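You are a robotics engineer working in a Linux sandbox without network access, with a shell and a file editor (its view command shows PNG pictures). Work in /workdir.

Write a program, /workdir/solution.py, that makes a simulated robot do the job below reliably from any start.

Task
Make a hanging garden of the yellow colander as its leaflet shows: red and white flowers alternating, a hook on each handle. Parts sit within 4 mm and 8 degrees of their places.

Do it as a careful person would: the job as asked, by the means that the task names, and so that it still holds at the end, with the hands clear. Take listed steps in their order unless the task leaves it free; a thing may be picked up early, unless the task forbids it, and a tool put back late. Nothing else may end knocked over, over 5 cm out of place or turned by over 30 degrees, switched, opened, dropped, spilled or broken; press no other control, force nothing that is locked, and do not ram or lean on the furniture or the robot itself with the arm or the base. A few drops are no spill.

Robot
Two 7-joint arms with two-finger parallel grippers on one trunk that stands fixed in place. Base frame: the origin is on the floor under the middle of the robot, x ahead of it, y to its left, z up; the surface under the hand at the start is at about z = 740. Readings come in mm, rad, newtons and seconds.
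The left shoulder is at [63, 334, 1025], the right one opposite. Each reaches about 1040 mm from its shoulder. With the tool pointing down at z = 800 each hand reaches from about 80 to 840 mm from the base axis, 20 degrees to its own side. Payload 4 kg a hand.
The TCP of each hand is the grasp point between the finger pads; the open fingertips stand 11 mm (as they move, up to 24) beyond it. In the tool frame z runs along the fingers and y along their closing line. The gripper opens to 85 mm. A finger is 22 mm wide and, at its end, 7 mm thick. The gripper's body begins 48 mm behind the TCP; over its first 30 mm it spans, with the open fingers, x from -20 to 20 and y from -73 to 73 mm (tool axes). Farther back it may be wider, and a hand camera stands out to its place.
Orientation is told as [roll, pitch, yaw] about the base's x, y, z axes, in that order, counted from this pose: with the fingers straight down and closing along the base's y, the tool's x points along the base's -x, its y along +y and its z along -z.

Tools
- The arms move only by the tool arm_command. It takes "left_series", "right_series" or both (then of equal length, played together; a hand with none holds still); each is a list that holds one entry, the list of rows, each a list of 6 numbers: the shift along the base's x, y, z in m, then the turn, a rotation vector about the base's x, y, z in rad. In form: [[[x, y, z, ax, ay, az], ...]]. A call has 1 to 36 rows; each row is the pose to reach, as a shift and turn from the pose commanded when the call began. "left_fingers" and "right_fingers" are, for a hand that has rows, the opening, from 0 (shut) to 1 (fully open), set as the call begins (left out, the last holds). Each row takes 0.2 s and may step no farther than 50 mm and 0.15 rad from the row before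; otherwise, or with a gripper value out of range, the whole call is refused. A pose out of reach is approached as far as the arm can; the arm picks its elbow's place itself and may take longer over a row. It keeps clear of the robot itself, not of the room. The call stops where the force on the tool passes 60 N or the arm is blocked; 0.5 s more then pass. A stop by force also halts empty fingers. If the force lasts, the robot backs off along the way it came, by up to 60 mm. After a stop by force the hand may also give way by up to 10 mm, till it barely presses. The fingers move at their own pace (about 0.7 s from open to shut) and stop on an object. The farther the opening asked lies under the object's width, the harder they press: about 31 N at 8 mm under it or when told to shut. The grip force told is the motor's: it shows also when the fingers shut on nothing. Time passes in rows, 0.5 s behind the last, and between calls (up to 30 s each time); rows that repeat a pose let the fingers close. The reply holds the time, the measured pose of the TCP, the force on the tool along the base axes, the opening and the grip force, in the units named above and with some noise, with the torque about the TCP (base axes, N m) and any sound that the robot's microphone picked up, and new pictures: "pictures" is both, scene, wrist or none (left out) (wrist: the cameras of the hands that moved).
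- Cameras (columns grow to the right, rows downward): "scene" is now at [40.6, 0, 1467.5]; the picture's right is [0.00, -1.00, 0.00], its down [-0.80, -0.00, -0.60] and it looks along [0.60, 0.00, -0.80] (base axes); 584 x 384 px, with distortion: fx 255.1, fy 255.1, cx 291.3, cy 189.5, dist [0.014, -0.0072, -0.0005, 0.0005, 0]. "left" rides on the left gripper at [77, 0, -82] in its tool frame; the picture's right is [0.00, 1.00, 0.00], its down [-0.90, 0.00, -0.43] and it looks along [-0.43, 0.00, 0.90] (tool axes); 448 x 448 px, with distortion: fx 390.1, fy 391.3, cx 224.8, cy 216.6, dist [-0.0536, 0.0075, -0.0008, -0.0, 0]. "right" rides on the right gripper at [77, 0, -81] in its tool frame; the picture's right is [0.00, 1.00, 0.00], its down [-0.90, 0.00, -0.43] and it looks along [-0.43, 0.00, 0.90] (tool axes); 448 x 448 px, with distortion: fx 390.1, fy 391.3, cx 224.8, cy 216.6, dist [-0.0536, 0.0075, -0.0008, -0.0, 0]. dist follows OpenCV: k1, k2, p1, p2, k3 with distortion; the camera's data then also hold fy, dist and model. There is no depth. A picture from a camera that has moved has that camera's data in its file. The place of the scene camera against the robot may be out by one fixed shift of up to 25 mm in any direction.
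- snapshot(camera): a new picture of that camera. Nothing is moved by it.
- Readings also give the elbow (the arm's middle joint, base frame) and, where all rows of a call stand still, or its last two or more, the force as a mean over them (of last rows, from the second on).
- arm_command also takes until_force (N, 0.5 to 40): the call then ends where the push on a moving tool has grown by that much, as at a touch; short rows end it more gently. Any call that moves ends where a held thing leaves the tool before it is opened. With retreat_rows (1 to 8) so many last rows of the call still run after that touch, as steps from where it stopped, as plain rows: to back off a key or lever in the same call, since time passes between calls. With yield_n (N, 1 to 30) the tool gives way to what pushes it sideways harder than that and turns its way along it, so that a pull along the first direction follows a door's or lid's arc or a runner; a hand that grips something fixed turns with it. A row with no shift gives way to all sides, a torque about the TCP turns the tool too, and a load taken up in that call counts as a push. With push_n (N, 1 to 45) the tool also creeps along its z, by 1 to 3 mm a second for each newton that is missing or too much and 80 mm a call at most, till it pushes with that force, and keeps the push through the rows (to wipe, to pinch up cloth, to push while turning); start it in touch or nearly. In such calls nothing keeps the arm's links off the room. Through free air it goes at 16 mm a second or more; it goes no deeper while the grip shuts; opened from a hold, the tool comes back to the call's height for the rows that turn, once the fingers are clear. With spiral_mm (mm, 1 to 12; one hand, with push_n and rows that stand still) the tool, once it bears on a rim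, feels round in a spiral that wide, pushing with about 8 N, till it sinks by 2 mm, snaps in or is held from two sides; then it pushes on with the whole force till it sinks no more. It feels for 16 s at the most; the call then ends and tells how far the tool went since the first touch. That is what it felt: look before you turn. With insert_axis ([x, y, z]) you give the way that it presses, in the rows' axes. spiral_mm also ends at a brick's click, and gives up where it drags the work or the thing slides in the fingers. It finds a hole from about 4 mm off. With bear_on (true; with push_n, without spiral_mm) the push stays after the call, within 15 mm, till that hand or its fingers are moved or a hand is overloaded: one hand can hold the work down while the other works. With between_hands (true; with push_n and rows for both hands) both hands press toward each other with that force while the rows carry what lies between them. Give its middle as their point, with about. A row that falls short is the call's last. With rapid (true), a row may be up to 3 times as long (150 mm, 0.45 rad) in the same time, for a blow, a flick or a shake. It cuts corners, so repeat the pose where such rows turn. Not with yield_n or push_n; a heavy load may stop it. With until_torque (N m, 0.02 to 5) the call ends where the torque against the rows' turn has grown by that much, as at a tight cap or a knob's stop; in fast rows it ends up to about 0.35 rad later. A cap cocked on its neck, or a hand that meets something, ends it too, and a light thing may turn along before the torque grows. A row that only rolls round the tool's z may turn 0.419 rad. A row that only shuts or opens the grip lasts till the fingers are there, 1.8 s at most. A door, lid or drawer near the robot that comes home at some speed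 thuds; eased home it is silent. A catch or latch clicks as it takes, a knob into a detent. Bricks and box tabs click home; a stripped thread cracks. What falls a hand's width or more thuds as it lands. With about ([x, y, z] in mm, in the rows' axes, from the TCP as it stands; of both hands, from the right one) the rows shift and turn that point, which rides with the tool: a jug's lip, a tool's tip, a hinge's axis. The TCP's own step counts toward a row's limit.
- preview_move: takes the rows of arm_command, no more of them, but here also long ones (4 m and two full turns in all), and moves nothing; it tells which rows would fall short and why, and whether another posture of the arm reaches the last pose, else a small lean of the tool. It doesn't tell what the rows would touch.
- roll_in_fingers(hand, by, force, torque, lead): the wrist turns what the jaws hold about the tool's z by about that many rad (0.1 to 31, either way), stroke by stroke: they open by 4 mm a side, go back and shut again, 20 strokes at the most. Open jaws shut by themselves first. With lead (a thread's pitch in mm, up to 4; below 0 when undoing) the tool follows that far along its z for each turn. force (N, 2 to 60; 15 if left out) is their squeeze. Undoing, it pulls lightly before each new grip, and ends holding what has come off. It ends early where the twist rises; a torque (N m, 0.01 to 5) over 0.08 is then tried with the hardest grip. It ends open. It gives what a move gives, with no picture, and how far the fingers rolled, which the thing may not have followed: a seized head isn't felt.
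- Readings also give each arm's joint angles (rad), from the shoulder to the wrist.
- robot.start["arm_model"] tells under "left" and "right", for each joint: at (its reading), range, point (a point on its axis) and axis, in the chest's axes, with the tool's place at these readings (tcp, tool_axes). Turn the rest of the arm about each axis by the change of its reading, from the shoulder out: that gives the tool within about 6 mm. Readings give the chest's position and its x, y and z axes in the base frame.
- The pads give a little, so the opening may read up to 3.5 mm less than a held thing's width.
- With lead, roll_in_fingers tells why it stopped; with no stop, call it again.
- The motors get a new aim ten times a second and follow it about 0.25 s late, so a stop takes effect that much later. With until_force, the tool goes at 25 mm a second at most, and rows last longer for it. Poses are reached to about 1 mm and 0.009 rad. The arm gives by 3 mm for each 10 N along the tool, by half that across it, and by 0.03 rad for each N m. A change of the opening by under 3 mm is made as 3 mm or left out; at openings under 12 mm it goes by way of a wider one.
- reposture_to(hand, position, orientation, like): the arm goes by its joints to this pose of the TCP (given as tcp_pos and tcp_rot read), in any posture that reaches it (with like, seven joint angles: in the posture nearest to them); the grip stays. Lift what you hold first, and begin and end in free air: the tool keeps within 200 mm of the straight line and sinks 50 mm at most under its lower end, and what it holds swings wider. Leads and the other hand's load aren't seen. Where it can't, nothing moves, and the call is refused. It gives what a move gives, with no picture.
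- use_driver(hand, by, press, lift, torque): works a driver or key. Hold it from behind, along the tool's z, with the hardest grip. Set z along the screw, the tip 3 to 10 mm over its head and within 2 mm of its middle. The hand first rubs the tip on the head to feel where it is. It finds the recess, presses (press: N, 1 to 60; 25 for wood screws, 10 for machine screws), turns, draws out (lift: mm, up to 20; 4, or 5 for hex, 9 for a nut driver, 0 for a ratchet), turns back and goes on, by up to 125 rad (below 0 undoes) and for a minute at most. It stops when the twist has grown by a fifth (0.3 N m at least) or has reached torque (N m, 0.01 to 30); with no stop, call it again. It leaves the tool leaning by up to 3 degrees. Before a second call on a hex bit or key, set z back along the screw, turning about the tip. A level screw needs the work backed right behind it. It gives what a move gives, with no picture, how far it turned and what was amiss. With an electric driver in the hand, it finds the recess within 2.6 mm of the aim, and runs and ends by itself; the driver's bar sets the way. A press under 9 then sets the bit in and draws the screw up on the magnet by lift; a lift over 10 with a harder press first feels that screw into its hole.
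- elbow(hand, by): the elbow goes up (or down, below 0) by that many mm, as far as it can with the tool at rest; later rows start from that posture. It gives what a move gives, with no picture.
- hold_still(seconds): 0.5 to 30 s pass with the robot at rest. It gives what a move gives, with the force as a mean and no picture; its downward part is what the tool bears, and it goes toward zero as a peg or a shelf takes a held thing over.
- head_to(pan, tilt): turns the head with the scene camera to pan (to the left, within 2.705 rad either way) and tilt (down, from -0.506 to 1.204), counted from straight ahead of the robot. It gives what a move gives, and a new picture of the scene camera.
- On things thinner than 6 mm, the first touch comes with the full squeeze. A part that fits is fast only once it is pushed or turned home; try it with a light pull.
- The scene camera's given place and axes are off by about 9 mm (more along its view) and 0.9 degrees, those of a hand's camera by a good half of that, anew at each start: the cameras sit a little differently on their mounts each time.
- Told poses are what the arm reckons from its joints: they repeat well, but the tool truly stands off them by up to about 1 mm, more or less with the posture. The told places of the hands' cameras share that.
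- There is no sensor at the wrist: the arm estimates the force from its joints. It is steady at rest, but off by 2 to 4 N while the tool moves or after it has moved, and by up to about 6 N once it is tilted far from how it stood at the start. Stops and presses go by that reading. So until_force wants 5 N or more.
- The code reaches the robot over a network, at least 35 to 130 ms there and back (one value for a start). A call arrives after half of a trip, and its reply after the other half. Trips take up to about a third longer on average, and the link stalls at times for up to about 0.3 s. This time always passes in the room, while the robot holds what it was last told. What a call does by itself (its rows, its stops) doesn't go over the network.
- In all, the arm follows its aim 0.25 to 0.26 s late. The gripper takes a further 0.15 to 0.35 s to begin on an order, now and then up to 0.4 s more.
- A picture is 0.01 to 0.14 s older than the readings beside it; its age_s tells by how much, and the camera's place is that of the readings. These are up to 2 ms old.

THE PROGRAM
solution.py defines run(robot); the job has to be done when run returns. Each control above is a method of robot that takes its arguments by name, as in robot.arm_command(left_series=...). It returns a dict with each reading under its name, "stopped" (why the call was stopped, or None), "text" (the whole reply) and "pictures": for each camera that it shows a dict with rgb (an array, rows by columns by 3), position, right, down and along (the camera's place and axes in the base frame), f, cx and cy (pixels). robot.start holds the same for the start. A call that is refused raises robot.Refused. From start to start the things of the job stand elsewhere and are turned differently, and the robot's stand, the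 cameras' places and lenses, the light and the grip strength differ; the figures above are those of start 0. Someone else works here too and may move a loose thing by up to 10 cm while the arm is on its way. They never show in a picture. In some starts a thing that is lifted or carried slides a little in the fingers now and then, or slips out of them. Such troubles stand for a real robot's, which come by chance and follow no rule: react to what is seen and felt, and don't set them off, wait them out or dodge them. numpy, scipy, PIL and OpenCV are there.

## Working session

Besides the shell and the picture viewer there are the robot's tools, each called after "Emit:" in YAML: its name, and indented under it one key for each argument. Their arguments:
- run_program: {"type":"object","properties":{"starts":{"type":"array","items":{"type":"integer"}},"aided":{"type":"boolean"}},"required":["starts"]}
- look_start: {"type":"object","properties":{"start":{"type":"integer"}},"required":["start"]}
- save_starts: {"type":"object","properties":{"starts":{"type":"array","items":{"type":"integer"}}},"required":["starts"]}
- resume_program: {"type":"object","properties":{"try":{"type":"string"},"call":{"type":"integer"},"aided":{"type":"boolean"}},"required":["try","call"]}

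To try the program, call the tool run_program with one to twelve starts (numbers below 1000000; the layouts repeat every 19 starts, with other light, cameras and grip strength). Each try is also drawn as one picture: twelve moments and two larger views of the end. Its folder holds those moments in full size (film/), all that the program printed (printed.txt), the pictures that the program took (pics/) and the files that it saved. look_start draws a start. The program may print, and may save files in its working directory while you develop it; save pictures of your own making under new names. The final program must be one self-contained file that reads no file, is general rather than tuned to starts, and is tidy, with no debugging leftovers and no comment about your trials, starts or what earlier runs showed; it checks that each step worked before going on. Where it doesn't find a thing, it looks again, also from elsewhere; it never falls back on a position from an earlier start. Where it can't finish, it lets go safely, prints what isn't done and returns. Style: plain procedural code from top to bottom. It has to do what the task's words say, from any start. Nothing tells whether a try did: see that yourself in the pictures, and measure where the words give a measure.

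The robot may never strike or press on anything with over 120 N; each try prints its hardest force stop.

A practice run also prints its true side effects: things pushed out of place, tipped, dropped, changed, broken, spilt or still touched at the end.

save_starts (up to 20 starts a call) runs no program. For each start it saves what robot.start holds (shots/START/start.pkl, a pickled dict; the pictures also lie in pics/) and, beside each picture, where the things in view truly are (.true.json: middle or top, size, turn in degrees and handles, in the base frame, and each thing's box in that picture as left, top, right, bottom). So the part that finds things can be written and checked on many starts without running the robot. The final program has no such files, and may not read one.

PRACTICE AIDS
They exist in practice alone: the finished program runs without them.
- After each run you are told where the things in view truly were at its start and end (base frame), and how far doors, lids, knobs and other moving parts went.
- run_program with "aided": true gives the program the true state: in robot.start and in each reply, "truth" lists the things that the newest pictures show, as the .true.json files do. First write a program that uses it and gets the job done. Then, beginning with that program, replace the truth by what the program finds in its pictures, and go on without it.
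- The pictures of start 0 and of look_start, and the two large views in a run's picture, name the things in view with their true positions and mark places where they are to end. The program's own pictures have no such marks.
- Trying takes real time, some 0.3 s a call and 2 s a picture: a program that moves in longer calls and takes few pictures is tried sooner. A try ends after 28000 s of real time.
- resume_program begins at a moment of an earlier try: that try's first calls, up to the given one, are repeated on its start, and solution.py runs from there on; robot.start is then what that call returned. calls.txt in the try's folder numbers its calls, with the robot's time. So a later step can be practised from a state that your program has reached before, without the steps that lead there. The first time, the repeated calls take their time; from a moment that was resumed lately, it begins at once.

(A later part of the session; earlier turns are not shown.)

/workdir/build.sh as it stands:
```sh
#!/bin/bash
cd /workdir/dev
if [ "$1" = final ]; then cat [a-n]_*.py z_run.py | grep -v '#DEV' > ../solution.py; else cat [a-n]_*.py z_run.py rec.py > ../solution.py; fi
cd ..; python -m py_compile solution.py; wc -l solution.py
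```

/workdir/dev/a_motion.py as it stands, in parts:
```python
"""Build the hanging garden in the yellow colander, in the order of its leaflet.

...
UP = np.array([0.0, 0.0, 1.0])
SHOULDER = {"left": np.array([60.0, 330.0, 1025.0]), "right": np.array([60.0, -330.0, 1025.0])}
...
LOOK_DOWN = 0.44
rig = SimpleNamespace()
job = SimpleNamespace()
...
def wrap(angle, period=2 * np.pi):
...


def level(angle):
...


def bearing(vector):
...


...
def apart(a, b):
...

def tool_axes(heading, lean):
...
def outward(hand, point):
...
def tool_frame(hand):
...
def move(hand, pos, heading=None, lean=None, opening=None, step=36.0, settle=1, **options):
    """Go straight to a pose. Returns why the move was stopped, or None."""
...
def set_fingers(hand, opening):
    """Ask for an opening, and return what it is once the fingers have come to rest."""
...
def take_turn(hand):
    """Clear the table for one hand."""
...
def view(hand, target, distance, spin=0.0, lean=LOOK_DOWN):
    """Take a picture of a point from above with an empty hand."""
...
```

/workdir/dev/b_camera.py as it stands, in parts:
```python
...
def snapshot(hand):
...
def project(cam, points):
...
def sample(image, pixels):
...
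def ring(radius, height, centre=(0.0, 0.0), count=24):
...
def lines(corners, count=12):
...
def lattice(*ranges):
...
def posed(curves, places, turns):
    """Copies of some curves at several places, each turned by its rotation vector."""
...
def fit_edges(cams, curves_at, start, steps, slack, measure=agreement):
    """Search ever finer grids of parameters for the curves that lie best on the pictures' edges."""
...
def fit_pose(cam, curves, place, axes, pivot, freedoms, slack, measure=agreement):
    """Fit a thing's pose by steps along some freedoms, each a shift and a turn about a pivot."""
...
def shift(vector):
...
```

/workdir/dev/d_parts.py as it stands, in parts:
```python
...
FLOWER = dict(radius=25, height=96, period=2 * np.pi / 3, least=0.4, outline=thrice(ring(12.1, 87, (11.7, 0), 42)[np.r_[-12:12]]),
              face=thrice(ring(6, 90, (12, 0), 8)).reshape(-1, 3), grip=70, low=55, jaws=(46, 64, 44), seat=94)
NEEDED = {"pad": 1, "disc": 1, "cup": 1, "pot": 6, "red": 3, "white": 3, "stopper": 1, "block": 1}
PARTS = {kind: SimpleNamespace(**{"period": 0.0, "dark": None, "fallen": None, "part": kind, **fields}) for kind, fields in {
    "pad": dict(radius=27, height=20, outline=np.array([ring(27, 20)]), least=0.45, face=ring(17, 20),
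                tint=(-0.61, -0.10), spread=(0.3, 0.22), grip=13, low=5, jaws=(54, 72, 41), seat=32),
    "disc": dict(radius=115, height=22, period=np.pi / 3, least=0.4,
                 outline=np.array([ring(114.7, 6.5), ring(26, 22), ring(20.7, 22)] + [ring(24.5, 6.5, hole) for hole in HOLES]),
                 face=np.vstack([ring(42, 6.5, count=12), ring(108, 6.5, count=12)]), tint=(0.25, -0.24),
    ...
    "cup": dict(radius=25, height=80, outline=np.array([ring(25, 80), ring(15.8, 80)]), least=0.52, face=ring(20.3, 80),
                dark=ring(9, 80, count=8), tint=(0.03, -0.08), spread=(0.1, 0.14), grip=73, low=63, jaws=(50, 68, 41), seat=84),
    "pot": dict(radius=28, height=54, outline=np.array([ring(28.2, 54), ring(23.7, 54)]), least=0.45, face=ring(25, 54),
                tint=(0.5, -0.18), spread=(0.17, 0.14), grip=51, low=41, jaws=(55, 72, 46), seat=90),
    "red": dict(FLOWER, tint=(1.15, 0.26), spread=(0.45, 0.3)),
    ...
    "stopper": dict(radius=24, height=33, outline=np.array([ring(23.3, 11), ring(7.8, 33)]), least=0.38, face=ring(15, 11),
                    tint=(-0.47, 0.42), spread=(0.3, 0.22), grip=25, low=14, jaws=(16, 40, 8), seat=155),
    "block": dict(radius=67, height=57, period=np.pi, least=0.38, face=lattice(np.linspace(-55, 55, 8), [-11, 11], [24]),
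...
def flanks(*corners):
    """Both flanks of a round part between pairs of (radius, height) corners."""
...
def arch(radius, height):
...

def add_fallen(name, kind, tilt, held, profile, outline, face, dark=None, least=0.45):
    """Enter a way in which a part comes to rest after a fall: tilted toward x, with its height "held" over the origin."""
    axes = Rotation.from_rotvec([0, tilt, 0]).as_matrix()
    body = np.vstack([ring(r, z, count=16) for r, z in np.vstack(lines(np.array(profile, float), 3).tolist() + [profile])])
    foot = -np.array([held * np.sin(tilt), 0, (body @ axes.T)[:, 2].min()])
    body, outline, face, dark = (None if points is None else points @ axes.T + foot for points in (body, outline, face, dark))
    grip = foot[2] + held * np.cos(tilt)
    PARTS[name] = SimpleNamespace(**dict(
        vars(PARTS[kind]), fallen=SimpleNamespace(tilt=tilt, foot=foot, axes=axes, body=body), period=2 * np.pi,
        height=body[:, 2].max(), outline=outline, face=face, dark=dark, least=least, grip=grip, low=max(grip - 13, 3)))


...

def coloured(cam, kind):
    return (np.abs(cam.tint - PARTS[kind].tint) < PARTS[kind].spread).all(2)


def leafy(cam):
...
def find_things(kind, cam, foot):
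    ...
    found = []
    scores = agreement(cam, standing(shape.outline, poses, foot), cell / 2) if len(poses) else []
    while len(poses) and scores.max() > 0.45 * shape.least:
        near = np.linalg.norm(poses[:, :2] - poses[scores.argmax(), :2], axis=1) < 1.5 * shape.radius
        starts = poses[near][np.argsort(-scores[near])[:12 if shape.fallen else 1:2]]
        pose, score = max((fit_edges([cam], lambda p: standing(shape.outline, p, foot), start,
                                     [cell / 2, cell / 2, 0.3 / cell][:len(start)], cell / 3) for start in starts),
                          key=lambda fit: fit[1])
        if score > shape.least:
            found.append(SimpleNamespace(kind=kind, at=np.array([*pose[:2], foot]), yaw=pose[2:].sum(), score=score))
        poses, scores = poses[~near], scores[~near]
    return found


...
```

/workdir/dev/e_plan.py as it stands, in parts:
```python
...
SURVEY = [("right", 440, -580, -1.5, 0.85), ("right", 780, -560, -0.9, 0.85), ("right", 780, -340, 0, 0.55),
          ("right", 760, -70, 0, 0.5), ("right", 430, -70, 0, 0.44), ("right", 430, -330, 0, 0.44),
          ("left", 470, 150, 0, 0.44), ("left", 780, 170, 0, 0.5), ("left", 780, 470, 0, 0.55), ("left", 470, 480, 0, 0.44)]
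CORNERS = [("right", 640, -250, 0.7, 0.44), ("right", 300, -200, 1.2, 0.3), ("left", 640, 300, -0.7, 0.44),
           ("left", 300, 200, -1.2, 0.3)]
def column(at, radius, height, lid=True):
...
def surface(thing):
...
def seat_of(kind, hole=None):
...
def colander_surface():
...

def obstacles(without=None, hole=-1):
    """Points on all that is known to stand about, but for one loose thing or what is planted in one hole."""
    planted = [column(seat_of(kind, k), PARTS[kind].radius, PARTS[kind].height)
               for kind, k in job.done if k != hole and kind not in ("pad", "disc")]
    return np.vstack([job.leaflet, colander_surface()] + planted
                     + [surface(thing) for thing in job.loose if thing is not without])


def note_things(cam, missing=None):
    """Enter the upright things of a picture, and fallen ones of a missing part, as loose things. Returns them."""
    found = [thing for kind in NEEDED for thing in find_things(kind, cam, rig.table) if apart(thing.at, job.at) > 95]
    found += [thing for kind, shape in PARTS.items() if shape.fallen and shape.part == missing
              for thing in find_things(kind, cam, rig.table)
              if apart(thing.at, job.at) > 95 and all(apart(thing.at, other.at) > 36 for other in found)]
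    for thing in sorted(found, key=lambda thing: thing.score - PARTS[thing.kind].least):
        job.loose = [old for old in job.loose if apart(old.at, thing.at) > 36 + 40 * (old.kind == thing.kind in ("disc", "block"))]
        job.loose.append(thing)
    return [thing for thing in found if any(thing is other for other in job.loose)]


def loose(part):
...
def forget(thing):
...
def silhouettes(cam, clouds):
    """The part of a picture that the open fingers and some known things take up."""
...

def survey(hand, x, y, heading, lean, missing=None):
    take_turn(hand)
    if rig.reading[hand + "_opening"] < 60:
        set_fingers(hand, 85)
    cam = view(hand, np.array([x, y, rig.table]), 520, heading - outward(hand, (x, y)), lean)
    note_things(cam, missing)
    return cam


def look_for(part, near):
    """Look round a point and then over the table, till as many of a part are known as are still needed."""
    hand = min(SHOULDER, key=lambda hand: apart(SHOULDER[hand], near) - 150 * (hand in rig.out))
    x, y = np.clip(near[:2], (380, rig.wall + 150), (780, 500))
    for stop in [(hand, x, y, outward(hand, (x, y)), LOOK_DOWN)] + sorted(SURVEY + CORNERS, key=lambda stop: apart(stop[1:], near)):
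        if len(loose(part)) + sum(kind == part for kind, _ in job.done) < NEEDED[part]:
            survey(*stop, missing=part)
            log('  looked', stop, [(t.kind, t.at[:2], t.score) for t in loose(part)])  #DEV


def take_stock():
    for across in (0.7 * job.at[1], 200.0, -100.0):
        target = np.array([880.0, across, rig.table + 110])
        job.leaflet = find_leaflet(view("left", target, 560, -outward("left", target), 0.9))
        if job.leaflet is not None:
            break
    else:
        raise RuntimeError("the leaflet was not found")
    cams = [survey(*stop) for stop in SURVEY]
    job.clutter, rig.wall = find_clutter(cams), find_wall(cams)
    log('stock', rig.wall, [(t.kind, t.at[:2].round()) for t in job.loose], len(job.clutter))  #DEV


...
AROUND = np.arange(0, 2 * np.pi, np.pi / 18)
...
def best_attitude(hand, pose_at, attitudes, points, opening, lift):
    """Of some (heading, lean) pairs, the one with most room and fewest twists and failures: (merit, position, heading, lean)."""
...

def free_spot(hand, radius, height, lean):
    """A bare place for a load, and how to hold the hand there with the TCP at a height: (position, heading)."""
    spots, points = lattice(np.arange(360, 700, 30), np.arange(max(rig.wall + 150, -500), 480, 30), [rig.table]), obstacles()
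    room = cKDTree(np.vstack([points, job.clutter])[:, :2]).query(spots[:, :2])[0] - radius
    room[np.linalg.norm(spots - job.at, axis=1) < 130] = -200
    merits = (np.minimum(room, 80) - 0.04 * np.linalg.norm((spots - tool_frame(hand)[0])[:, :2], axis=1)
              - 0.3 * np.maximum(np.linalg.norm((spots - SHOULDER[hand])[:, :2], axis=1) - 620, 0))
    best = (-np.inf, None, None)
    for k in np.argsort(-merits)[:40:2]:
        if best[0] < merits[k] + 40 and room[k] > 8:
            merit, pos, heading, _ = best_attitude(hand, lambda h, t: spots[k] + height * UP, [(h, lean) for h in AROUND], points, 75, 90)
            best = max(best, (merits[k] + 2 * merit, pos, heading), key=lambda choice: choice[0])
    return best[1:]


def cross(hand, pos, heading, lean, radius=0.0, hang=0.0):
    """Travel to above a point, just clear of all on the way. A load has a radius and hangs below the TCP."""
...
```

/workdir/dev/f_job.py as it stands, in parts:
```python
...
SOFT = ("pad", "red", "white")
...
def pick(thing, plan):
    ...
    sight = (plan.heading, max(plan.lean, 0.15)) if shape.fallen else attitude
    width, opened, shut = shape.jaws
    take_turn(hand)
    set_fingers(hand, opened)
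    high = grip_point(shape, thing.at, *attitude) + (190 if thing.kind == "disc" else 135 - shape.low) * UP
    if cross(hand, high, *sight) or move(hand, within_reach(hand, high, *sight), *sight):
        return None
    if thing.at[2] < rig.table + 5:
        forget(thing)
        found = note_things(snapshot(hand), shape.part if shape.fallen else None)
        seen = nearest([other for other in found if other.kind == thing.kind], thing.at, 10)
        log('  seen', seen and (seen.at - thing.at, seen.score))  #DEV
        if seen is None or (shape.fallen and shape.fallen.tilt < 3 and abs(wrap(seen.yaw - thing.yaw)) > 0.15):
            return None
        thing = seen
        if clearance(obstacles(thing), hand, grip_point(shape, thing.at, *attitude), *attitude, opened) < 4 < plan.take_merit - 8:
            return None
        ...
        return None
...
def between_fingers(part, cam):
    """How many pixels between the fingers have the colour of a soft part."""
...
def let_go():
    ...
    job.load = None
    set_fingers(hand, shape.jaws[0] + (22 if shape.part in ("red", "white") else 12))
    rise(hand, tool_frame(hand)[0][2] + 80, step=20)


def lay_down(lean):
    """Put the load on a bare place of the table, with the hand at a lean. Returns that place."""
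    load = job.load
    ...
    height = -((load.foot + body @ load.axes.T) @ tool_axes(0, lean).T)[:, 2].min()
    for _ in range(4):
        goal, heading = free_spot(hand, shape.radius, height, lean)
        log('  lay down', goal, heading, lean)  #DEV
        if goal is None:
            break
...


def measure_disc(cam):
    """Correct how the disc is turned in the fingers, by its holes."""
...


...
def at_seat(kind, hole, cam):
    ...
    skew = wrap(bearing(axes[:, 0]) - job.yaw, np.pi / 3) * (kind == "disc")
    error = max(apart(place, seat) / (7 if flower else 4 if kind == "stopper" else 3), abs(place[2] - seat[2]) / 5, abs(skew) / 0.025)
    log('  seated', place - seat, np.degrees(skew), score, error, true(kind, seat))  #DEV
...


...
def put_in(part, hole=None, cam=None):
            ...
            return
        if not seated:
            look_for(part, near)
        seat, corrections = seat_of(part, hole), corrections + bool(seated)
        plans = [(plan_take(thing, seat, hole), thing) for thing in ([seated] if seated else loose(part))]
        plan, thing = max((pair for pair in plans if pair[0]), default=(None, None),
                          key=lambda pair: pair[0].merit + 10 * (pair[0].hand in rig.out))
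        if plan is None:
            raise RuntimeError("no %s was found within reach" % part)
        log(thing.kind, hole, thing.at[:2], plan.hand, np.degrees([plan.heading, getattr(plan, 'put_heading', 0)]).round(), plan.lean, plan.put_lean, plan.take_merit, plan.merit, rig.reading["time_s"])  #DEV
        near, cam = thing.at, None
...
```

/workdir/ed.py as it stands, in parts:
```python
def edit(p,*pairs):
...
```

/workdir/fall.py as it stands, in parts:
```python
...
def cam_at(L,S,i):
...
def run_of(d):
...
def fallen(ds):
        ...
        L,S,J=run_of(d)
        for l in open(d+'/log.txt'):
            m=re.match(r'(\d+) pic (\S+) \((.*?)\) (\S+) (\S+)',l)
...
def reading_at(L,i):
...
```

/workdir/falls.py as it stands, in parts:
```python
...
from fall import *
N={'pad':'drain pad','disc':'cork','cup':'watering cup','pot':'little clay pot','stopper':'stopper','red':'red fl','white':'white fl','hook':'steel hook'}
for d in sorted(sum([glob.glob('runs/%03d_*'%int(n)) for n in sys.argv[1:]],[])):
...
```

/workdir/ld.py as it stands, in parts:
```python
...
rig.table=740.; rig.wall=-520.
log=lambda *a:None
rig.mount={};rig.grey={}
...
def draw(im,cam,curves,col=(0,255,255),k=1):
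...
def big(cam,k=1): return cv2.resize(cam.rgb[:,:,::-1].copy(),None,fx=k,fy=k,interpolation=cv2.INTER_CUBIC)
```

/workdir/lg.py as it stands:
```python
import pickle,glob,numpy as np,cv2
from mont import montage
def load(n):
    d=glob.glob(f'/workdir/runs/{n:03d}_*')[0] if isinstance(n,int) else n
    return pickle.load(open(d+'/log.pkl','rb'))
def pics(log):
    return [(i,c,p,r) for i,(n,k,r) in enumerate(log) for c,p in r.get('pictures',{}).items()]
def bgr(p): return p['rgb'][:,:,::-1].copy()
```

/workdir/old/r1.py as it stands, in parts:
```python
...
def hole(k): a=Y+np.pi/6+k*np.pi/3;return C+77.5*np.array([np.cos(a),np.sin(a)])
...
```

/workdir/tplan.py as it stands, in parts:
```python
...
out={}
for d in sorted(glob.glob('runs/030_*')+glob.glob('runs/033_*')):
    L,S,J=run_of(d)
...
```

View /workdir/v/a.png

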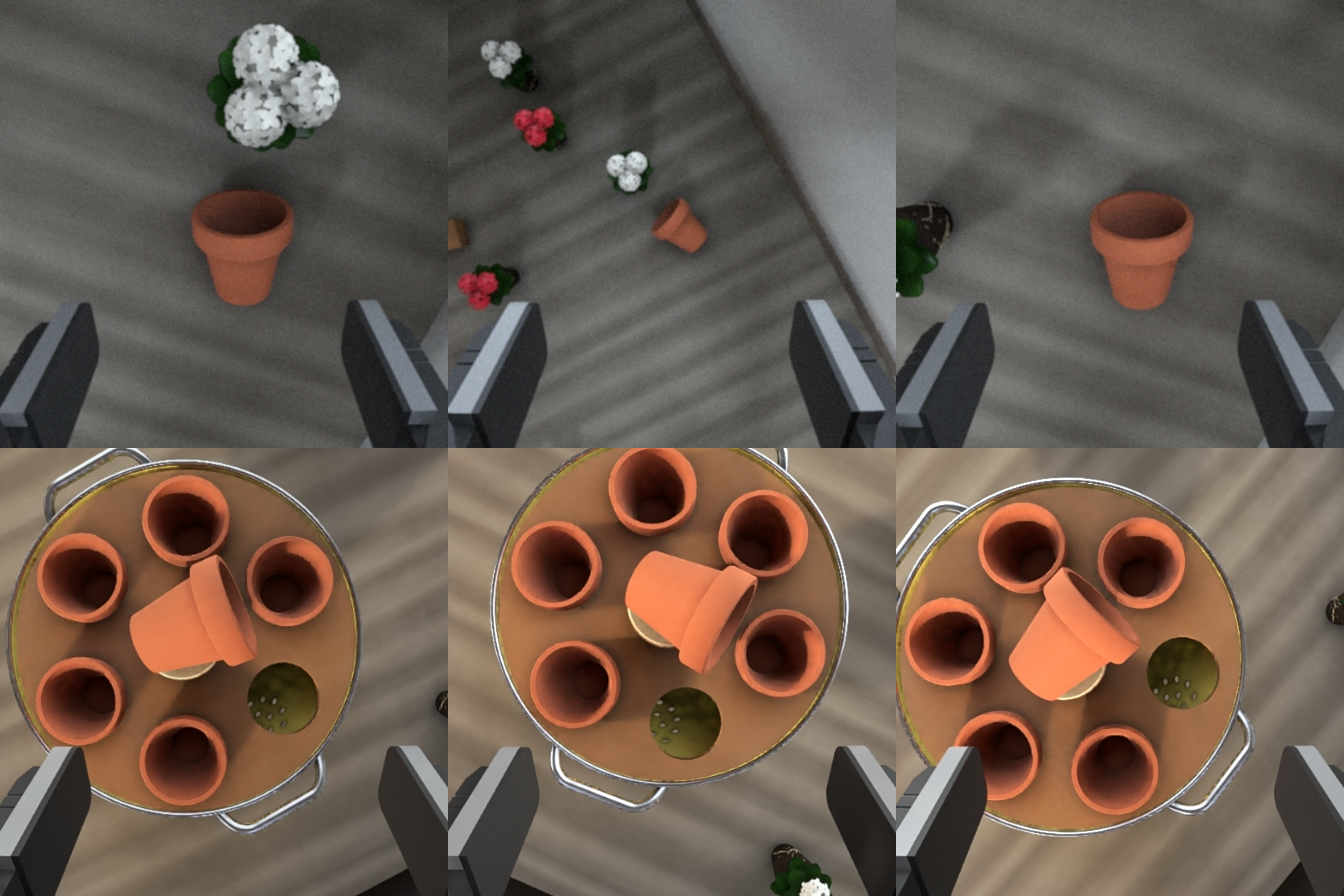

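```bash
cd /workdir; sed -n '32,38p' runs/034_start73/log.txt | cut -c1-120; python - <<'E'
import glob,re
from fall import *
# aided runs: true offsets of disc/cup/stopper against the colander right after each seating and at the end
for d in sorted(glob.glob('runs/030_*')+glob.glob('runs/033_*')):
    L,S,J=run_of(d); out=[]; cur=None
    def tr(i,name):
        for k in range(i,0,-1):
            for t in L[k][2].get('truth') or []:
                if name in t['name']: return t
    for l in open(d+'/log.txt'):
        m=re.match(r'(\d+) (disc|cup|stopper|pot|pad|red|white) \S+ \[.*?\] (\w+) \[(\S+) (\S+)\]',l)
        if m: cur=m
        if 'seated' in l and cur and cur[2] in('disc','cup','stopper'):
            i=int(l.split()[0]); c=tr(i,'colander'); t=tr(i,{'disc':'cork','cup':'watering','stopper':'stopper'}[cur[2]])
            off=(np.array(t['centre'])-c['centre'])[:2]; est=S[i][0]['at'][:2]-np.array(c['centre'][:2])
            out.append('%s %s h%s T%s est%s at%s'%(cur[2][:4],cur[3][0],cur[5][:-2],off.round(1),re.search(r'seated \[(\S+ \S+)',l)[1].split(),est.round(1))); cur=None
    print(d[5:],' | '.join(out).replace("'",""))
E
```

```text
151   garden [-0.1 0.0] 0.00 0.38
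153   down [-0.1 0.3 -0.6] stopped in row 11 (left hand): the force on the tool changed by as much as was asked; the com
157   garden [-0.1 0.2] -0.16 0.43
157   seated [0.6 0.3 1.6] 0.00 0.77 0.33 
157 pot 4 [401.7 50.9] left [320.0 80.0] 0.30 0.30 25.99 48.79 272.60
162   seen ([0.5 0.2 0.0], 0.63)
164   close [-0.3 -0.1 0.0] 0.55 
030_start10 disc l h-20 T[0. 0.] est[0.1, -0.6] at[-0.3  0.3] | cup l h320 T[-14. 485.] est[0.6, -0.4] at[-0.3  0.3] | cup l h290 T[ 0. -1.] est[0.4, -1.0] at[-0.3 -0. ] | stop l h290 T[ 1. -2.] est[0.5, -0.7] at[-0.1 -2.1]
030_start11 disc l h317 T[1. 1.] est[0.5, 0.3] at[ 1.8 -0.2] | cup l h330 T[0. 0.] est[0.2, -0.8] at[ 1.8 -0.2]
030_start12 disc l h686 T[0. 0.] est[0.2, 0.3] at[ 0.7 -0.5] | cup l h320 T[0. 0.] est[0.7, -0.4] at[ 0.6 -0.4] | stop r h30 T[ 2. -1.] est[0.8, -1.2] at[ 0.1 -0.8]
030_start2 disc l h312 T[ 0. -1.] est[-0.7, -1.0] at[-0.2  0.3] | cup l h330 T[0. 0.] est[-0.5, -0.2] at[-0.2  0.3] | stop l h330 T[ 0. -1.] est[0.4, -0.6] at[-0.2 -0.8]
030_start3 disc l h312 T[1. 1.] est[0.7, 0.4] at[-0.2  1.2] | cup l h330 T[0. 0.] est[0.7, -0.6] at[-0.1  1.4] | stop l h330 T[2. 0.] est[1.2, 0.3] at[1.2 0.7]
030_start4 disc l h14 T[ 1. -1.] est[0.6, -0.7] at[-1.3 -0.1] | cup l h340 T[392. 288.] est[0.8, -0.6] at[-1.3 -0.1] | cup l h310 T[1. 1.] est[0.5, 0.3] at[-1.  -0.2] | stop l h300 T[0. 0.] est[-0.1, -0.3] at[-0.9  0.3]
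030_start5 disc l h292 T[0. 1.] est[0.4, 1.0] at[0.1 0.6] | cup l h320 T[0. 1.] est[0.3, -0.3] at[0.3 0.9] | stop l h320 T[0. 1.] est[0.3, -0.8] at[0.6 1.4]
030_start9 disc l h702 T[ 0. -1.] est[-0.3, -1.1] at[ 0.  -0.4] | cup l h310 T[ 1. -1.] est[1.0, -0.8] at[-0.1 -0.7] | stop l h290 T[ 2. -1.] est[1.1, 0.3] at[ 1.  -1.2]
033_start19 disc l h349 T[-1. -1.] est[-0.4, -0.6] at[ 0.8 -0.8] | cup l h330 T[-1. -1.] est[0.4, -0.2] at[ 0.8 -0.8] | stop l h330 T[ 1. -1.] est[0.9, -0.5] at[ 1.2 -1. ]
033_start20 disc l h355 T[0. 0.] est[0.5, 1.1] at[ 0.7 -0.3] | cup l h330 T[1. 0.] est[0.9, -0.3] at[ 0.8 -0.1] | stop l h330 T[1. 0.] est[2.1, -0.7] at[1.3 0.8]
033_start27 disc l h359 T[ 0. -1.] est[-0.4, -0.0] at[-0.7 -0.5] | cup l h330 T[ 0. -1.] est[0.5, -0.3] at[-0.6 -0.5] | stop l h330 T[80. 56.] est[1.7, -3.2] at[-2.6 -0. ]
033_start32 disc l h314 T[0. 0.] est[-0.3, -0.0] at[0.1 0.4] | cup l h330 T[-1.  0.] est[-0.1, -0.2] at[0.1 0.3] | stop l h330 T[0. 0.] est[3.0, -2.1] at[-0.1 -0.1]
033_start33 disc l h352 T[0. 0.] est[0.6, 0.5] at[-0.7 -0. ] | cup l h330 T[-1.  1.] est[-0.0, 0.5] at[-0.6  0. ] | stop l h330 T[-2.  0.] est[-0.7, -0.4] at[-0.8  0.7]
033_start34 disc l h298 T[ 0. -1.] est[0.7, -0.3] at[ 0.1 -0.4] | cup l h320 T[ 0. -1.] est[0.6, -1.0] at[ 0.1 -0.5] | stop l h320 T[ 2. -1.] est[1.6, 0.6] at[ 1.1 -1.7]
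033_start35 disc l h343 T[0. 0.] est[-0.6, -0.1] at[0.1 0.4] | cup l h350 T[211.   8.] est[0.0, -0.3] at[0.1 0.4] | cup l h320 T[-1.  0.] est[-0.1, -1.0] at[-0.4  0.1] | stop l h320 T[0. 0.] est[0.8, 0.2] at[-0.6 -1. ]
033_start36 disc l h354 T[1. 0.] est[0.9, 0.2] at[-0.2 -0. ] | cup l h290 T[ 0. -1.] est[0.2, -1.1] at[-0.1  0. ]
033_start37 disc l h339 T[-1.  0.] est[-0.5, -0.6] at[ 0.3 -0.4] | cup l h330 T[0. 0.] est[0.4, -0.2] at[ 0.1 -0.4] | stop l h330 T[ 2. -2.] est[1.2, -1.1] at[ 1.8 -1.8]
```

```bash
cd /workdir; python - <<'E'
from fall import *
L,S,J=run_of('runs/034_start73')
true=lambda *a:''
c0=S[157][0]['at']
for l in open('runs/034_start73/log.txt'):
    i=int(l.split()[0])
    if ('seated' in l or (i>500 and 'garden' in l)) and i>=157:
        cam=cam_at(L,S,i); vars(job).update(J); vars(job).update(S[i][0])
        k='stopper' if i>512 else 'cup'
        seat=seat_of(k)
        p,a,s=fit_pose(cam,PARTS[k].outline,seat,np.eye(3),seat,[shift((1.5,0,0)),shift((0,1.5,0))],1.2)
        print(i,cam.hand,k,(p-c0)[:2].round(1),round(s,2),'at',(job.at-c0)[:2].round(1),'cam',(cam.at-seat).round())
E
```

```text
157 left cup [0.  0.5] 0.74 at [0. 0.] cam [ 45.  -7. 278.]
180 left cup [0.6 0.4] 0.76 at [0.  0.1] cam [ 18. 121. 260.]
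205 left cup [0.  0.5] 0.58 at [0.  0.1] cam [ 97.  30. 266.]
230 left cup [-0.1  0.3] 0.77 at [-0.   0.3] cam [-23.  25. 260.]
256 left cup [-0.4  1. ] 0.49 at [-0.1  0.3] cam [ 74. -70. 266.]
282 left cup [1.  0.6] 0.75 at [0.2 0.4] cam [-50. -17. 267.]
312 right cup [-0.1  1.2] 0.67 at [0.2 0.8] cam [ -7. -74. 260.]
339 right cup [-0.8 -0.7] 0.52 at [0.1 0.7] cam [ 29.  89. 278.]
372 right cup [-0.7 -0.5] 0.47 at [-0.2  0.3] cam [ 82.  51. 276.]
404 right cup [ 0.1 -0.2] 0.75 at [-0.   0.1] cam [-38.  48. 276.]
430 right cup [-0.9  0.9] 0.68 at [-0.1  0.1] cam [ 64. -24. 276.]
455 right cup [0.4 0.5] 0.73 at [0.1 0.2] cam [-39.  -5. 270.]
486 right cup [-0.2  1.2] 0.69 at [0.2 0.5] cam [ -0. -36. 270.]
505 left cup [0.9 0.6] 0.25 at [0.2 0.4] cam [ 44.  -8. 295.]
508 left cup [3.8 3. ] 0.14 at [0.1 0.2] cam [ 43.  -9. 245.]
514 left stopper [1.1 2.8] 0.56 at [0.1 0.2] cam [ 44.  -8. 232.]
514 left stopper [1.1 2.8] 0.56 at [0.1 0.2] cam [ 44.  -8. 232.]
729 right stopper [0.7 3.3] 0.49 at [-0.1  0.1] cam [ -0.  -5. 345.]
729 right stopper [0.7 3.3] 0.49 at [-0.1  0.1] cam [ -0.  -5. 345.]
729 right stopper [0.7 3.3] 0.49 at [-0.1  0.1] cam [ -0.  -5. 345.]
729 right stopper [0.7 3.3] 0.49 at [-0.1  0.1] cam [ -0.  -5. 345.]
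729 right stopper [0.7 3.3] 0.49 at [-0.1  0.1] cam [ -0.  -5. 345.]
729 right stopper [0.7 3.3] 0.49 at [-0.1  0.1] cam [ -0.  -5. 345.]
729 right stopper [0.7 3.3] 0.49 at [-0.1  0.1] cam [ -0.  -5. 345.]
729 right stopper [0.7 3.3] 0.49 at [-0.1  0.1] cam [ -0.  -5. 345.]
```

```bash
cd /workdir; python - <<'E'
from fall import *
L,S,J=run_of('runs/034_start73')
ims=[]
for i in (497,505,508,514):
    cam=cam_at(L,S,i); vars(job).update(J); vars(job).update(S[i][0]); reading_at(L,i)
    im=big(cam,2)
    if job.load:
        pos,tool=tool_frame('left'); foot=pos+tool@job.load.foot
        draw(im,cam,PARTS['stopper'].outline+foot,k=2)
    if i>500: draw(im,cam,PARTS['cup'].outline[:1]+seat_of('cup'),(0,0,255),k=2)
    ims.append(cv2.resize(im[300:896,200:696],(400,480)))
cv2.imwrite('v/a.png',np.hstack(ims))
for i in range(506,514): print(i,L[i][0],L[i][1].get('left_fingers'),L[i][2].get('left_tcp_pos'),L[i][2].get('left_contact_force'),L[i][2].get('left_opening'))
E
```

```text
506 arm_command None [501.8, 255.0, 955.1] [0.0, -0.1, 0.1] 16.0
507 arm_command None [502.0, 253.8, 956.3] [0.5, 1.1, 0.3] 16.0
508 snapshot None None None None
509 arm_command None [502.0, 253.8, 956.2] [0.4, 1.1, 0.4] 16.0
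510 arm_command None [502.6, 253.6, 935.3] [0.8, 0.6, 3.8] 16.0
511 arm_command 0.32941176470588235 [502.0, 253.6, 934.3] [0.2, 1.2, 2.4] 28.1
512 arm_command None [502.0, 253.6, 934.3] [0.1, 1.0, 2.9] 28.1
513 arm_command None [501.9, 253.8, 1014.0] [-0.7, 1.1, 1.7] 28.1
```

View /workdir/v/a.png

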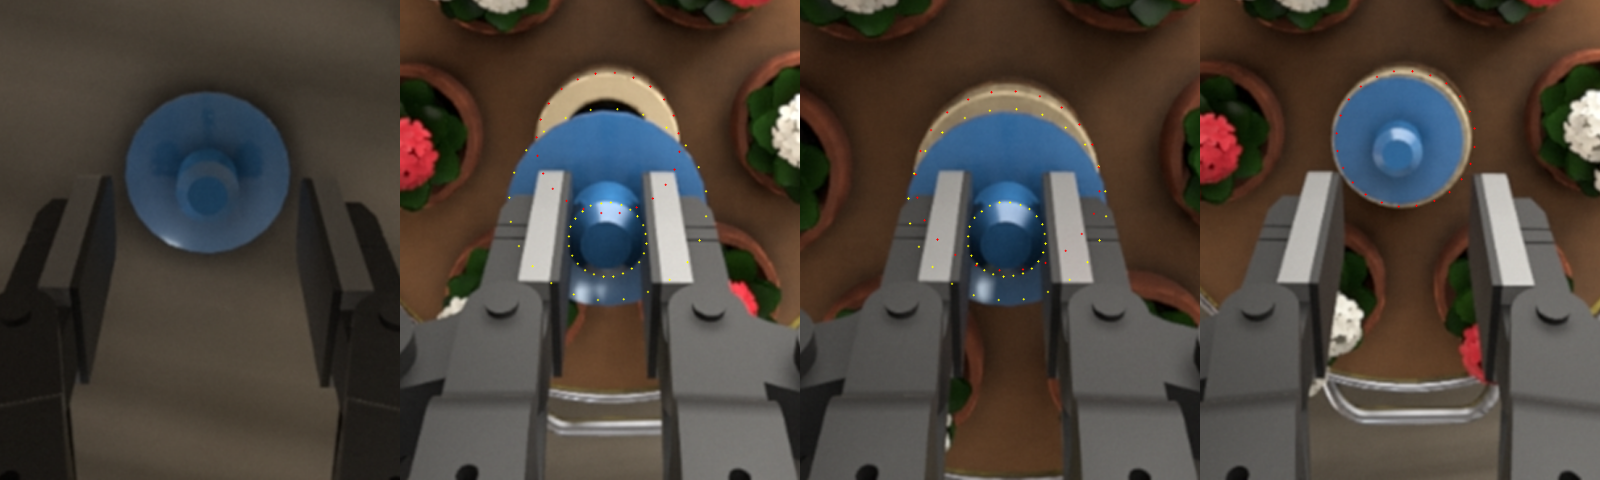

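```bash
cd /workdir; cat ed.py; python - <<'E'
from ed import edit
edit('dev/d_parts.py',
('''grip=70, low=55, jaws=(46, 64, 44), seat=94)''','''grip=70, low=55, jaws=(46, 64, 44), seat=94,
              profile=[(13, 0), (19.5, 46), (23.5, 52), (23.5, 70), (20, 96)])'''),
('''jaws=(54, 72, 41), seat=32),''','''jaws=(54, 72, 41), seat=32,
                profile=[(27, 0), (27, 20)]),'''),
('''jaws=(50, 68, 41), seat=84),''','''jaws=(50, 68, 41), seat=84,
                profile=[(19.5, 0), (19.5, 62), (25, 63), (25, 80)]),'''),
('''jaws=(55, 72, 46), seat=90),''','''jaws=(55, 72, 46), seat=90,
                profile=[(17, 0), (23.5, 40), (28, 40), (28, 54)]),'''),
('''jaws=(16, 40, 8), seat=155),''','''jaws=(16, 40, 8), seat=155,
                    profile=[(15, 0), (23.3, 9), (23.3, 11), (8, 12), (8, 33)]),'''),
('''"fallen": None, "part": kind,''','''"fallen": None, "profile": None, "part": kind,'''),
('def add_fallen(','def coloured(','''def body_of(kind):
    """Points all over a round part that stands at the origin."""
    profile = np.array(PARTS[kind].profile, float)
    return np.vstack([ring(r, z, count=16) for r, z in np.vstack([*lines(profile, 3), profile])])


def add_fallen(name, kind, tilt, held, outline, face, dark, least):
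    """Enter a way in which a part comes to rest after a fall: tilted toward x, with its height "held" over the origin."""
    axes = Rotation.from_rotvec([0, tilt, 0]).as_matrix()
    foot = -np.array([held * np.sin(tilt), 0, (body_of(kind) @ axes.T)[:, 2].min()])
    body, outline, face, dark = (None if points is None else points @ axes.T + foot for points in (body_of(kind), outline, face, dark))
    grip = foot[2] + held * np.cos(tilt)
    PARTS[name] = SimpleNamespace(**dict(
        vars(PARTS[kind]), fallen=SimpleNamespace(tilt=tilt, body=body), period=2 * np.pi, height=body[:, 2].max(),
        outline=outline, face=face, dark=dark, least=least, grip=grip, low=max(grip - 13, 3)))


add_fallen("lying cup", "cup", 1.48, 70,
           np.vstack([flanks([(19.5, 2), (19.5, 60)], [(25, 63), (25, 80)]), arch(19, 0), arch(25, 80)]),
           lattice([-12], [-9, 0, 9], np.linspace(8, 72, 6)), lattice([0], [-30, 30], [10, 30, 50]), 0.47)
add_fallen("lying pot", "pot", 1.32, 44,
           np.vstack([flanks([(17, 0), (23.5, 38)], [(28, 41), (28, 54)]), arch(17, 0), arch(28, 54)]),
           lattice([-10], [-10, 0, 10], np.linspace(8, 48, 6)), None, 0.42)
add_fallen("upturned pot", "pot", np.pi, 47, np.array([ring(17, 0), ring(28, 40)]),
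           np.vstack([ring(11, 0, count=12), ring(23, 40, count=12)]), None, 0.5)
add_fallen("lying stopper", "stopper", 2.27, 10, np.array([ring(23.3, 9), ring(15, 0)]), ring(10, 0), None, 0.38)
PARTS["lying stopper"].jaws = (47, 64, 38)
BLOOMS = [ring(9.5, 0, (87, side * 11), 36)[:, [2, 1, 0]] - (7, 0, 0) for side in (1, -1)]
for colour in ("red", "white"):
    add_fallen("lying " + colour, colour, 1.38, 48,
               np.vstack([flanks([(13, 2), (19.5, 44)]), arch(13, 0), [BLOOMS[0][np.r_[-5:19]], BLOOMS[1][np.r_[-18:6]]]]),
               lattice([-8], [-14, -11, -8, 8, 11, 14], [84, 87, 90]), lattice([-12], [-9, 0, 9], [55, 65]), 0.3)
    PARTS["lying " + colour].jaws = (45, 64, 41)


'''),
('''        if score > shape.least:
''','''        known = any(old.kind == kind and apart(old.at, pose) < 6 for old in job.loose)
        if score > shape.least * (0.7 if known else 1):
'''))
edit('dev/f_job.py',
('''        forget(thing)
        found = note_things(snapshot(hand), shape.part if shape.fallen else None)
''','''        found = note_things(snapshot(hand), shape.part if shape.fallen else None)
        forget(thing)
'''),
('(7 if flower else 4 if kind == "stopper" else 3)','(7 if flower else 3)'))
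E
grep -n "fallen\.\(axes\|foot\)" dev/*.py
```

```text
def edit(p,*pairs):
    p='/workdir/'+p; s=open(p).read()
    for pr in pairs:
        if len(pr)==2:
            a,b=pr; assert s.count(a)>=1,(p,a); s=s.replace(a,b)
        else:
            a,z,b=pr; i=s.index(a); j=s.index(z,i) if z else len(s); s=s[:i]+b+s[j:]
    open(p,'w').write(s)
```

```bash
cd /workdir; python - <<'E'
from ed import edit
edit('dev/e_plan.py',
('''def obstacles(without=None, hole=-1):
    """Points on all that is known to stand about, but for one loose thing or what is planted in one hole."""
    planted = [column(seat_of(kind, k), PARTS[kind].radius, PARTS[kind].height)
               for kind, k in job.done if k != hole and kind not in ("pad", "disc")]
    return np.vstack([job.leaflet, colander_surface()] + planted
''','''def planted(kinds, hole=-1):
    return [column(seat_of(kind, k), PARTS[kind].radius, PARTS[kind].height) for kind, k in job.done if k != hole and kind in kinds]


def obstacles(without=None, hole=-1):
    """Points on all that is known to stand about, but for one loose thing or what is planted in one hole."""
    return np.vstack([job.leaflet, colander_surface()] + planted(("cup", "pot", "red", "white", "stopper"), hole)
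'''),
('def look_for(','def take_stock(','''def missing(part):
    return len(loose(part)) + sum(kind == part for kind, _ in job.done) < NEEDED[part]


def look_for(part, near):
    """Look round a point and then over the table, till as many of a part are known as are still needed."""
    hand = min(SHOULDER, key=lambda hand: apart(SHOULDER[hand], near) - 150 * (hand in rig.out))
    x, y = np.clip(near[:2], (380, rig.wall + 150), (780, 500))
    for stop in [(hand, x, y, outward(hand, (x, y)), LOOK_DOWN)] + sorted(SURVEY + CORNERS, key=lambda stop: apart(stop[1:], near)):
        if missing(part):
            survey(*stop, part)
            log('  looked', stop, [(t.kind, t.at[:2], t.score) for t in loose(part)])  #DEV


def mark_colours(cam, part):
    """Mark the pixels that have a part's colours, by half where the like is known to stand."""
    flower = part in ("red", "white")
    alike = ("red", "white") if flower else (part,)
    marks = coloured(cam, part)
    if part in ("cup", "white"):
        marks &= cam.bright > 1.3 * np.median(cam.bright)
    if part == "pot":
        marks &= cam.tint[..., 0] > 0.42
    if flower:
        marks |= leafy(cam) | (cam.bright < 0.4 * np.median(cam.bright))
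    cam.marks = marks * (1 - 0.5 * silhouettes(cam, planted(alike) + [surface(thing) for kind in alike for thing in loose(kind)]))
    return cam


def colour_agreement(cam, bodies, slack):
    return sample(cv2.GaussianBlur(cam.marks, (0, 0), slack), project(cam, bodies)).mean(-1)


def fit_stray(part, cams):
    """Points on the part that some marked pictures show in or on the colander, or None."""
    body = body_of(part) - PARTS[part].height / 2 * UP
    places = job.at + lattice(np.arange(-128, 129, 8), np.arange(-128, 129, 8), np.arange(136 if ("disc", None) in job.done else 40, 230, 8))
    place = places[sum(colour_agreement(cam, places[:, None] + lattice(*[[-10, 0, 10]] * 3), 2) for cam in cams).argmax()]
    poses = lattice(*[[-14, 0, 14]] * 3, *[np.arange(-3, 3.1, 0.5)] * 2) + (*place, 0, 0)

    def bodies_at(p):
        return posed(body[::3], p[:, :3], np.c_[p[:, 3:], np.zeros(len(p))])

    starts = poses[np.argsort(-sum(colour_agreement(cam, bodies_at(poses), 4) for cam in cams))[:12:3]]
    pose, score = max((fit_edges(cams, bodies_at, start, [3, 3, 3, 0.12, 0.12], 1.0, colour_agreement) for start in starts),
                      key=lambda fit: fit[1])
    new = np.mean([sample(cam.marks == 1, project(cam, bodies_at(pose[None]))) for cam in cams])
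    log('  stray', pose[:3], np.degrees(np.hypot(*pose[3:])), np.degrees(bearing(pose[3:]) - np.pi / 2), score, new, true(part, pose[:3] - PARTS[part].height / 2 * UP))  #DEV
    return bodies_at(pose[None])[0] if new > 0.25 else None


def find_stray(part):
    """Look at the colander from all round for a part that has fallen in or on it."""
    hand = min(SHOULDER, key=lambda hand: apart(SHOULDER[hand], job.at))
    take_turn(hand)
    set_fingers(hand, 85)
    return fit_stray(part, [mark_colours(view(hand, job.at + 150 * UP, 340, spin, lean), part)
                            for spin, lean in ((0, 1.0), (0, LOOK_DOWN), (1.6, -0.1), (0, -0.1), (-1.6, -0.1))])


'''),
('''def note_things(cam, missing=None):
    """Enter the upright things of a picture, and fallen ones of a missing part, as loose things. Returns them."""''',
'''def note_things(cam, sought=None):
    """Enter the upright things of a picture, and fallen ones of a part that is sought, as loose things. Returns them."""'''),
('shape.part == missing','shape.part == sought'),
('def survey(hand, x, y, heading, lean, missing=None):','def survey(hand, x, y, heading, lean, sought=None):'),
('note_things(cam, missing)','note_things(cam, sought)'),
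('''def free_spot(hand, radius, height, lean):''','''def plan_fetch(body):
    """The hand, attitude and opening to take a thing by its middle, whichever way it lies."""
    middle, points, plans = (body.min(0) + body.max(0)) / 2, obstacles(), []
    for hand, opening, lean in [(hand, opening, lean) for hand in SHOULDER for opening in (62, 72, 85) for lean in np.arange(0, 1.21, 0.2)]:
        attitudes = [(h, lean) for h in AROUND if np.abs((body - middle) @ level(h + np.pi / 2)).max() < opening / 2 - 5]
        if attitudes:
            merit, *pose = best_attitude(hand, lambda h, t: middle - 8 * tool_axes(h, t)[:, 2], attitudes, points, opening, 60)
            plans += [SimpleNamespace(merit=merit - 0.4 * opening - 6 * lean, hand=hand, pose=pose, opening=opening)] * int(merit > -25)
    return max(plans, key=lambda plan: plan.merit, default=None)


def free_spot(hand, radius, height, lean, least_spin):'''),
('''            merit, pos, heading, _ = best_attitude(hand, lambda h, t: spots[k] + height * UP, [(h, lean) for h in AROUND], points, 75, 90)
''','''            attitudes = [(h, lean) for h in AROUND if abs(wrap(h - outward(hand, spots[k]))) >= least_spin]
            merit, pos, heading, _ = best_attitude(hand, lambda h, t: spots[k] + height * UP, attitudes, points, 75, 90)
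'''))
edit('dev/f_job.py',
('''    set_fingers(hand, shape.jaws[0] + (22 if shape.part in ("red", "white") else 12))''',
'''    set_fingers(hand, max(shape.jaws[0], rig.reading[hand + "_opening"]) + (22 if shape.part in ("red", "white") else 12))'''),
('''    for _ in range(4):
        goal, heading = free_spot(hand, shape.radius, height, lean)
''','''    wrong_way_round = bool(shape.fallen) and (tool_axes(0, lean) @ load.axes)[0, 0] < -0.7
    for _ in range(4):
        goal, heading = free_spot(hand, shape.radius, height, lean, 1.6 * wrong_way_round)
'''),
('''def measure_disc(cam):''','''def fetch(part, body):
    """Bring a part that lies anyhow, given as points on it, to a bare place. Returns where to look for it then."""
    plan = plan_fetch(body)
    log('FETCH', part, plan)  #DEV
    if plan is None:
        raise RuntimeError("a fallen %s is out of reach" % part)
    hand, (pos, *attitude) = plan.hand, plan.pose
    take_turn(hand)
    set_fingers(hand, plan.opening)
    if not (cross(hand, pos + 100 * UP, *attitude) or move(hand, pos + 60 * UP, *attitude, until_force=10)):
        move(hand, pos, *attitude, step=8, until_force=8)
    log('  reached', tool_frame(hand)[0] - pos, rig.reading["stopped"])  #DEV
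    width = np.ptp(body @ tool_axes(*attitude)[:, 1])
    if tool_frame(hand)[0][2] < pos[2] + 8 and set_fingers(hand, min(width - 5, 41) if part in SOFT else 0) > 10:
        tool = tool_axes(*attitude)
        log('  grip', rig.reading[hand + "_opening"], rig.reading[hand + "_gripper_force"])  #DEV
        job.load = SimpleNamespace(kind=part, hand=hand, foot=(body[:, 2].min() - pos[2]) * tool[2], axes=tool.T, width=14,
                                   colour=part in SOFT and between_fingers(part, snapshot(hand)))
        move(hand, pos + 60 * UP, step=12, settle=0)
        return lay_down(attitude[1])
    set_fingers(hand, plan.opening)
    job.failures.append((hand, pos, *attitude))
    return pos


def measure_disc(cam):'''),
('''        if not seated:
            look_for(part, near)
''','''        if not seated:
            look_for(part, near)
            stray = find_stray(part) if missing(part) and PARTS[part].profile else None
            if stray is not None:
                near, cam = fetch(part, stray), None
                continue
'''),
('''        if plan is None:
            raise RuntimeError("no %s was found within reach" % part)
''','''        fallen = [thing for thing in loose(part) if PARTS[thing.kind].fallen]
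        if fallen and not seated and (plan is None or plan.take_merit < -5):
            forget(fallen[0])
            near, cam = fetch(part, surface(fallen[0])), None
            continue
        if plan is None:
            raise RuntimeError("no %s was found within reach" % part)
'''))
E
./build.sh; python - <<'E'
from fall import *
import time
true=lambda *a:''
log=lambda *a:print(*a)
for d,ii,part in (('034_start42',(419,423,427),'pot'),('033_start27',(596,600,604),'stopper')):
    L,S,J=run_of('runs/'+d); vars(job).update(J); vars(job).update(S[ii[-1]][0]); vars(rig).update(S[ii[-1]][1]); rig.ranges=S[ii[-1]][1]['ranges']
    cams=[mark_colours(cam_at(L,S,i),part) for i in ii]
    t=time.time(); b=fit_stray(part,cams); print(time.time()-t); t=time.time(); print(plan_fetch(b),time.time()-t)
    ims=[]
    for c in cams:
        im=big(c); im[...,0]=c.marks*255; draw(im,c,b); ims.append(im)
    if part=='pot': rows=[np.hstack(ims)]
    else: rows.append(np.hstack(ims))
cv2.imwrite('v/a.png',np.vstack(rows))
E
```

```text
1797 solution.pyTraceback (most recent call last):
  File "<stdin>", line 8, in <module>
  File "/workdir/dev/e_plan.py", line 158, in fit_stray
    log('  stray', pose[:3], np.degrees(np.hypot(*pose[3:])), np.degrees(bearing(pose[3:]) - np.pi / 2), score, new, true(part, pose[:3] - PARTS[part].height / 2 * UP))  #DEV
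                                                                                                                     ^^^^
NameError: name 'true' is not defined. Did you mean: 'True'?
```

View /workdir/v/a.png

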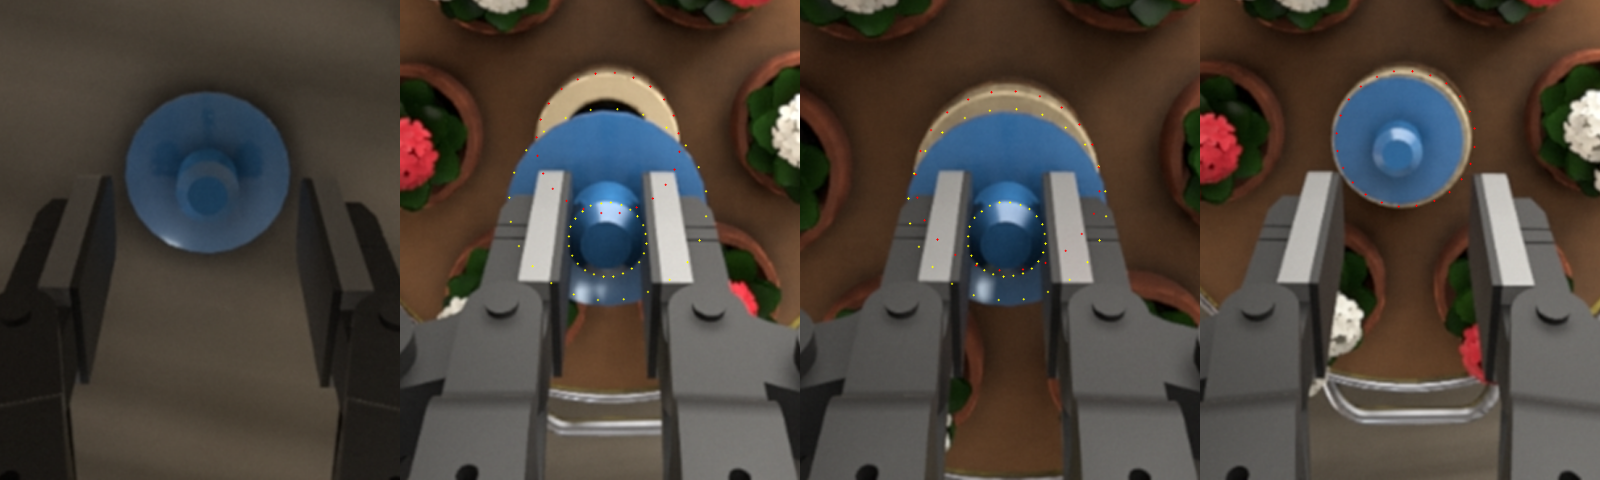

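```bash
cd /workdir; sed -i 's/^log=lambda \*a:None/log=lambda *a:print(*a) if VERB else None\nVERB=[]\ntrue=lambda *a:""/' ld.py; python - <<'E'
from fall import *
import time
VERB.append(1)
for d,ii,part in (('034_start42',(419,423,427),'pot'),('033_start27',(596,600,604),'stopper')):
    L,S,J=run_of('runs/'+d); vars(job).update(J); vars(job).update(S[ii[-1]][0]); vars(rig).update(S[ii[-1]][1]); rig.ranges=S[ii[-1]][1]['ranges']
    cams=[mark_colours(cam_at(L,S,i),part) for i in ii]
    t=time.time(); b=fit_stray(part,cams); print(time.time()-t); t=time.time(); print(plan_fetch(b),time.time()-t)
    ims=[]
    for c in cams:
        im=big(c); im[...,0]=c.marks*255; draw(im,c,b); ims.append(im)
    if part=='pot': rows=[np.hstack(ims)]
    else: rows.append(np.hstack(ims))
cv2.imwrite('v/a.png',np.vstack(rows))
E
```

```text
  stray [504.2  122.   849.43] 162.50281411498528 15.746602074881503 0.988884 0.9856445 
1.5700907707214355
namespace(merit=np.float64(-44.96289428409554), hand='left', pose=[array([509.99, 123.35, 855.92]), np.float64(5.93411945678072), np.float64(0.0)], opening=72) 0.891007661819458
  stray [652.53 152.03 848.67] 124.1998652788462 -148.75643113338577 0.90171987 0.90599245 
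1.7603733539581299
namespace(merit=np.float64(-40.92611938575904), hand='left', pose=[array([655.37, 154.92, 860.33]), np.float64(5.93411945678072), np.float64(0.0)], opening=62) 1.1505646705627441
```

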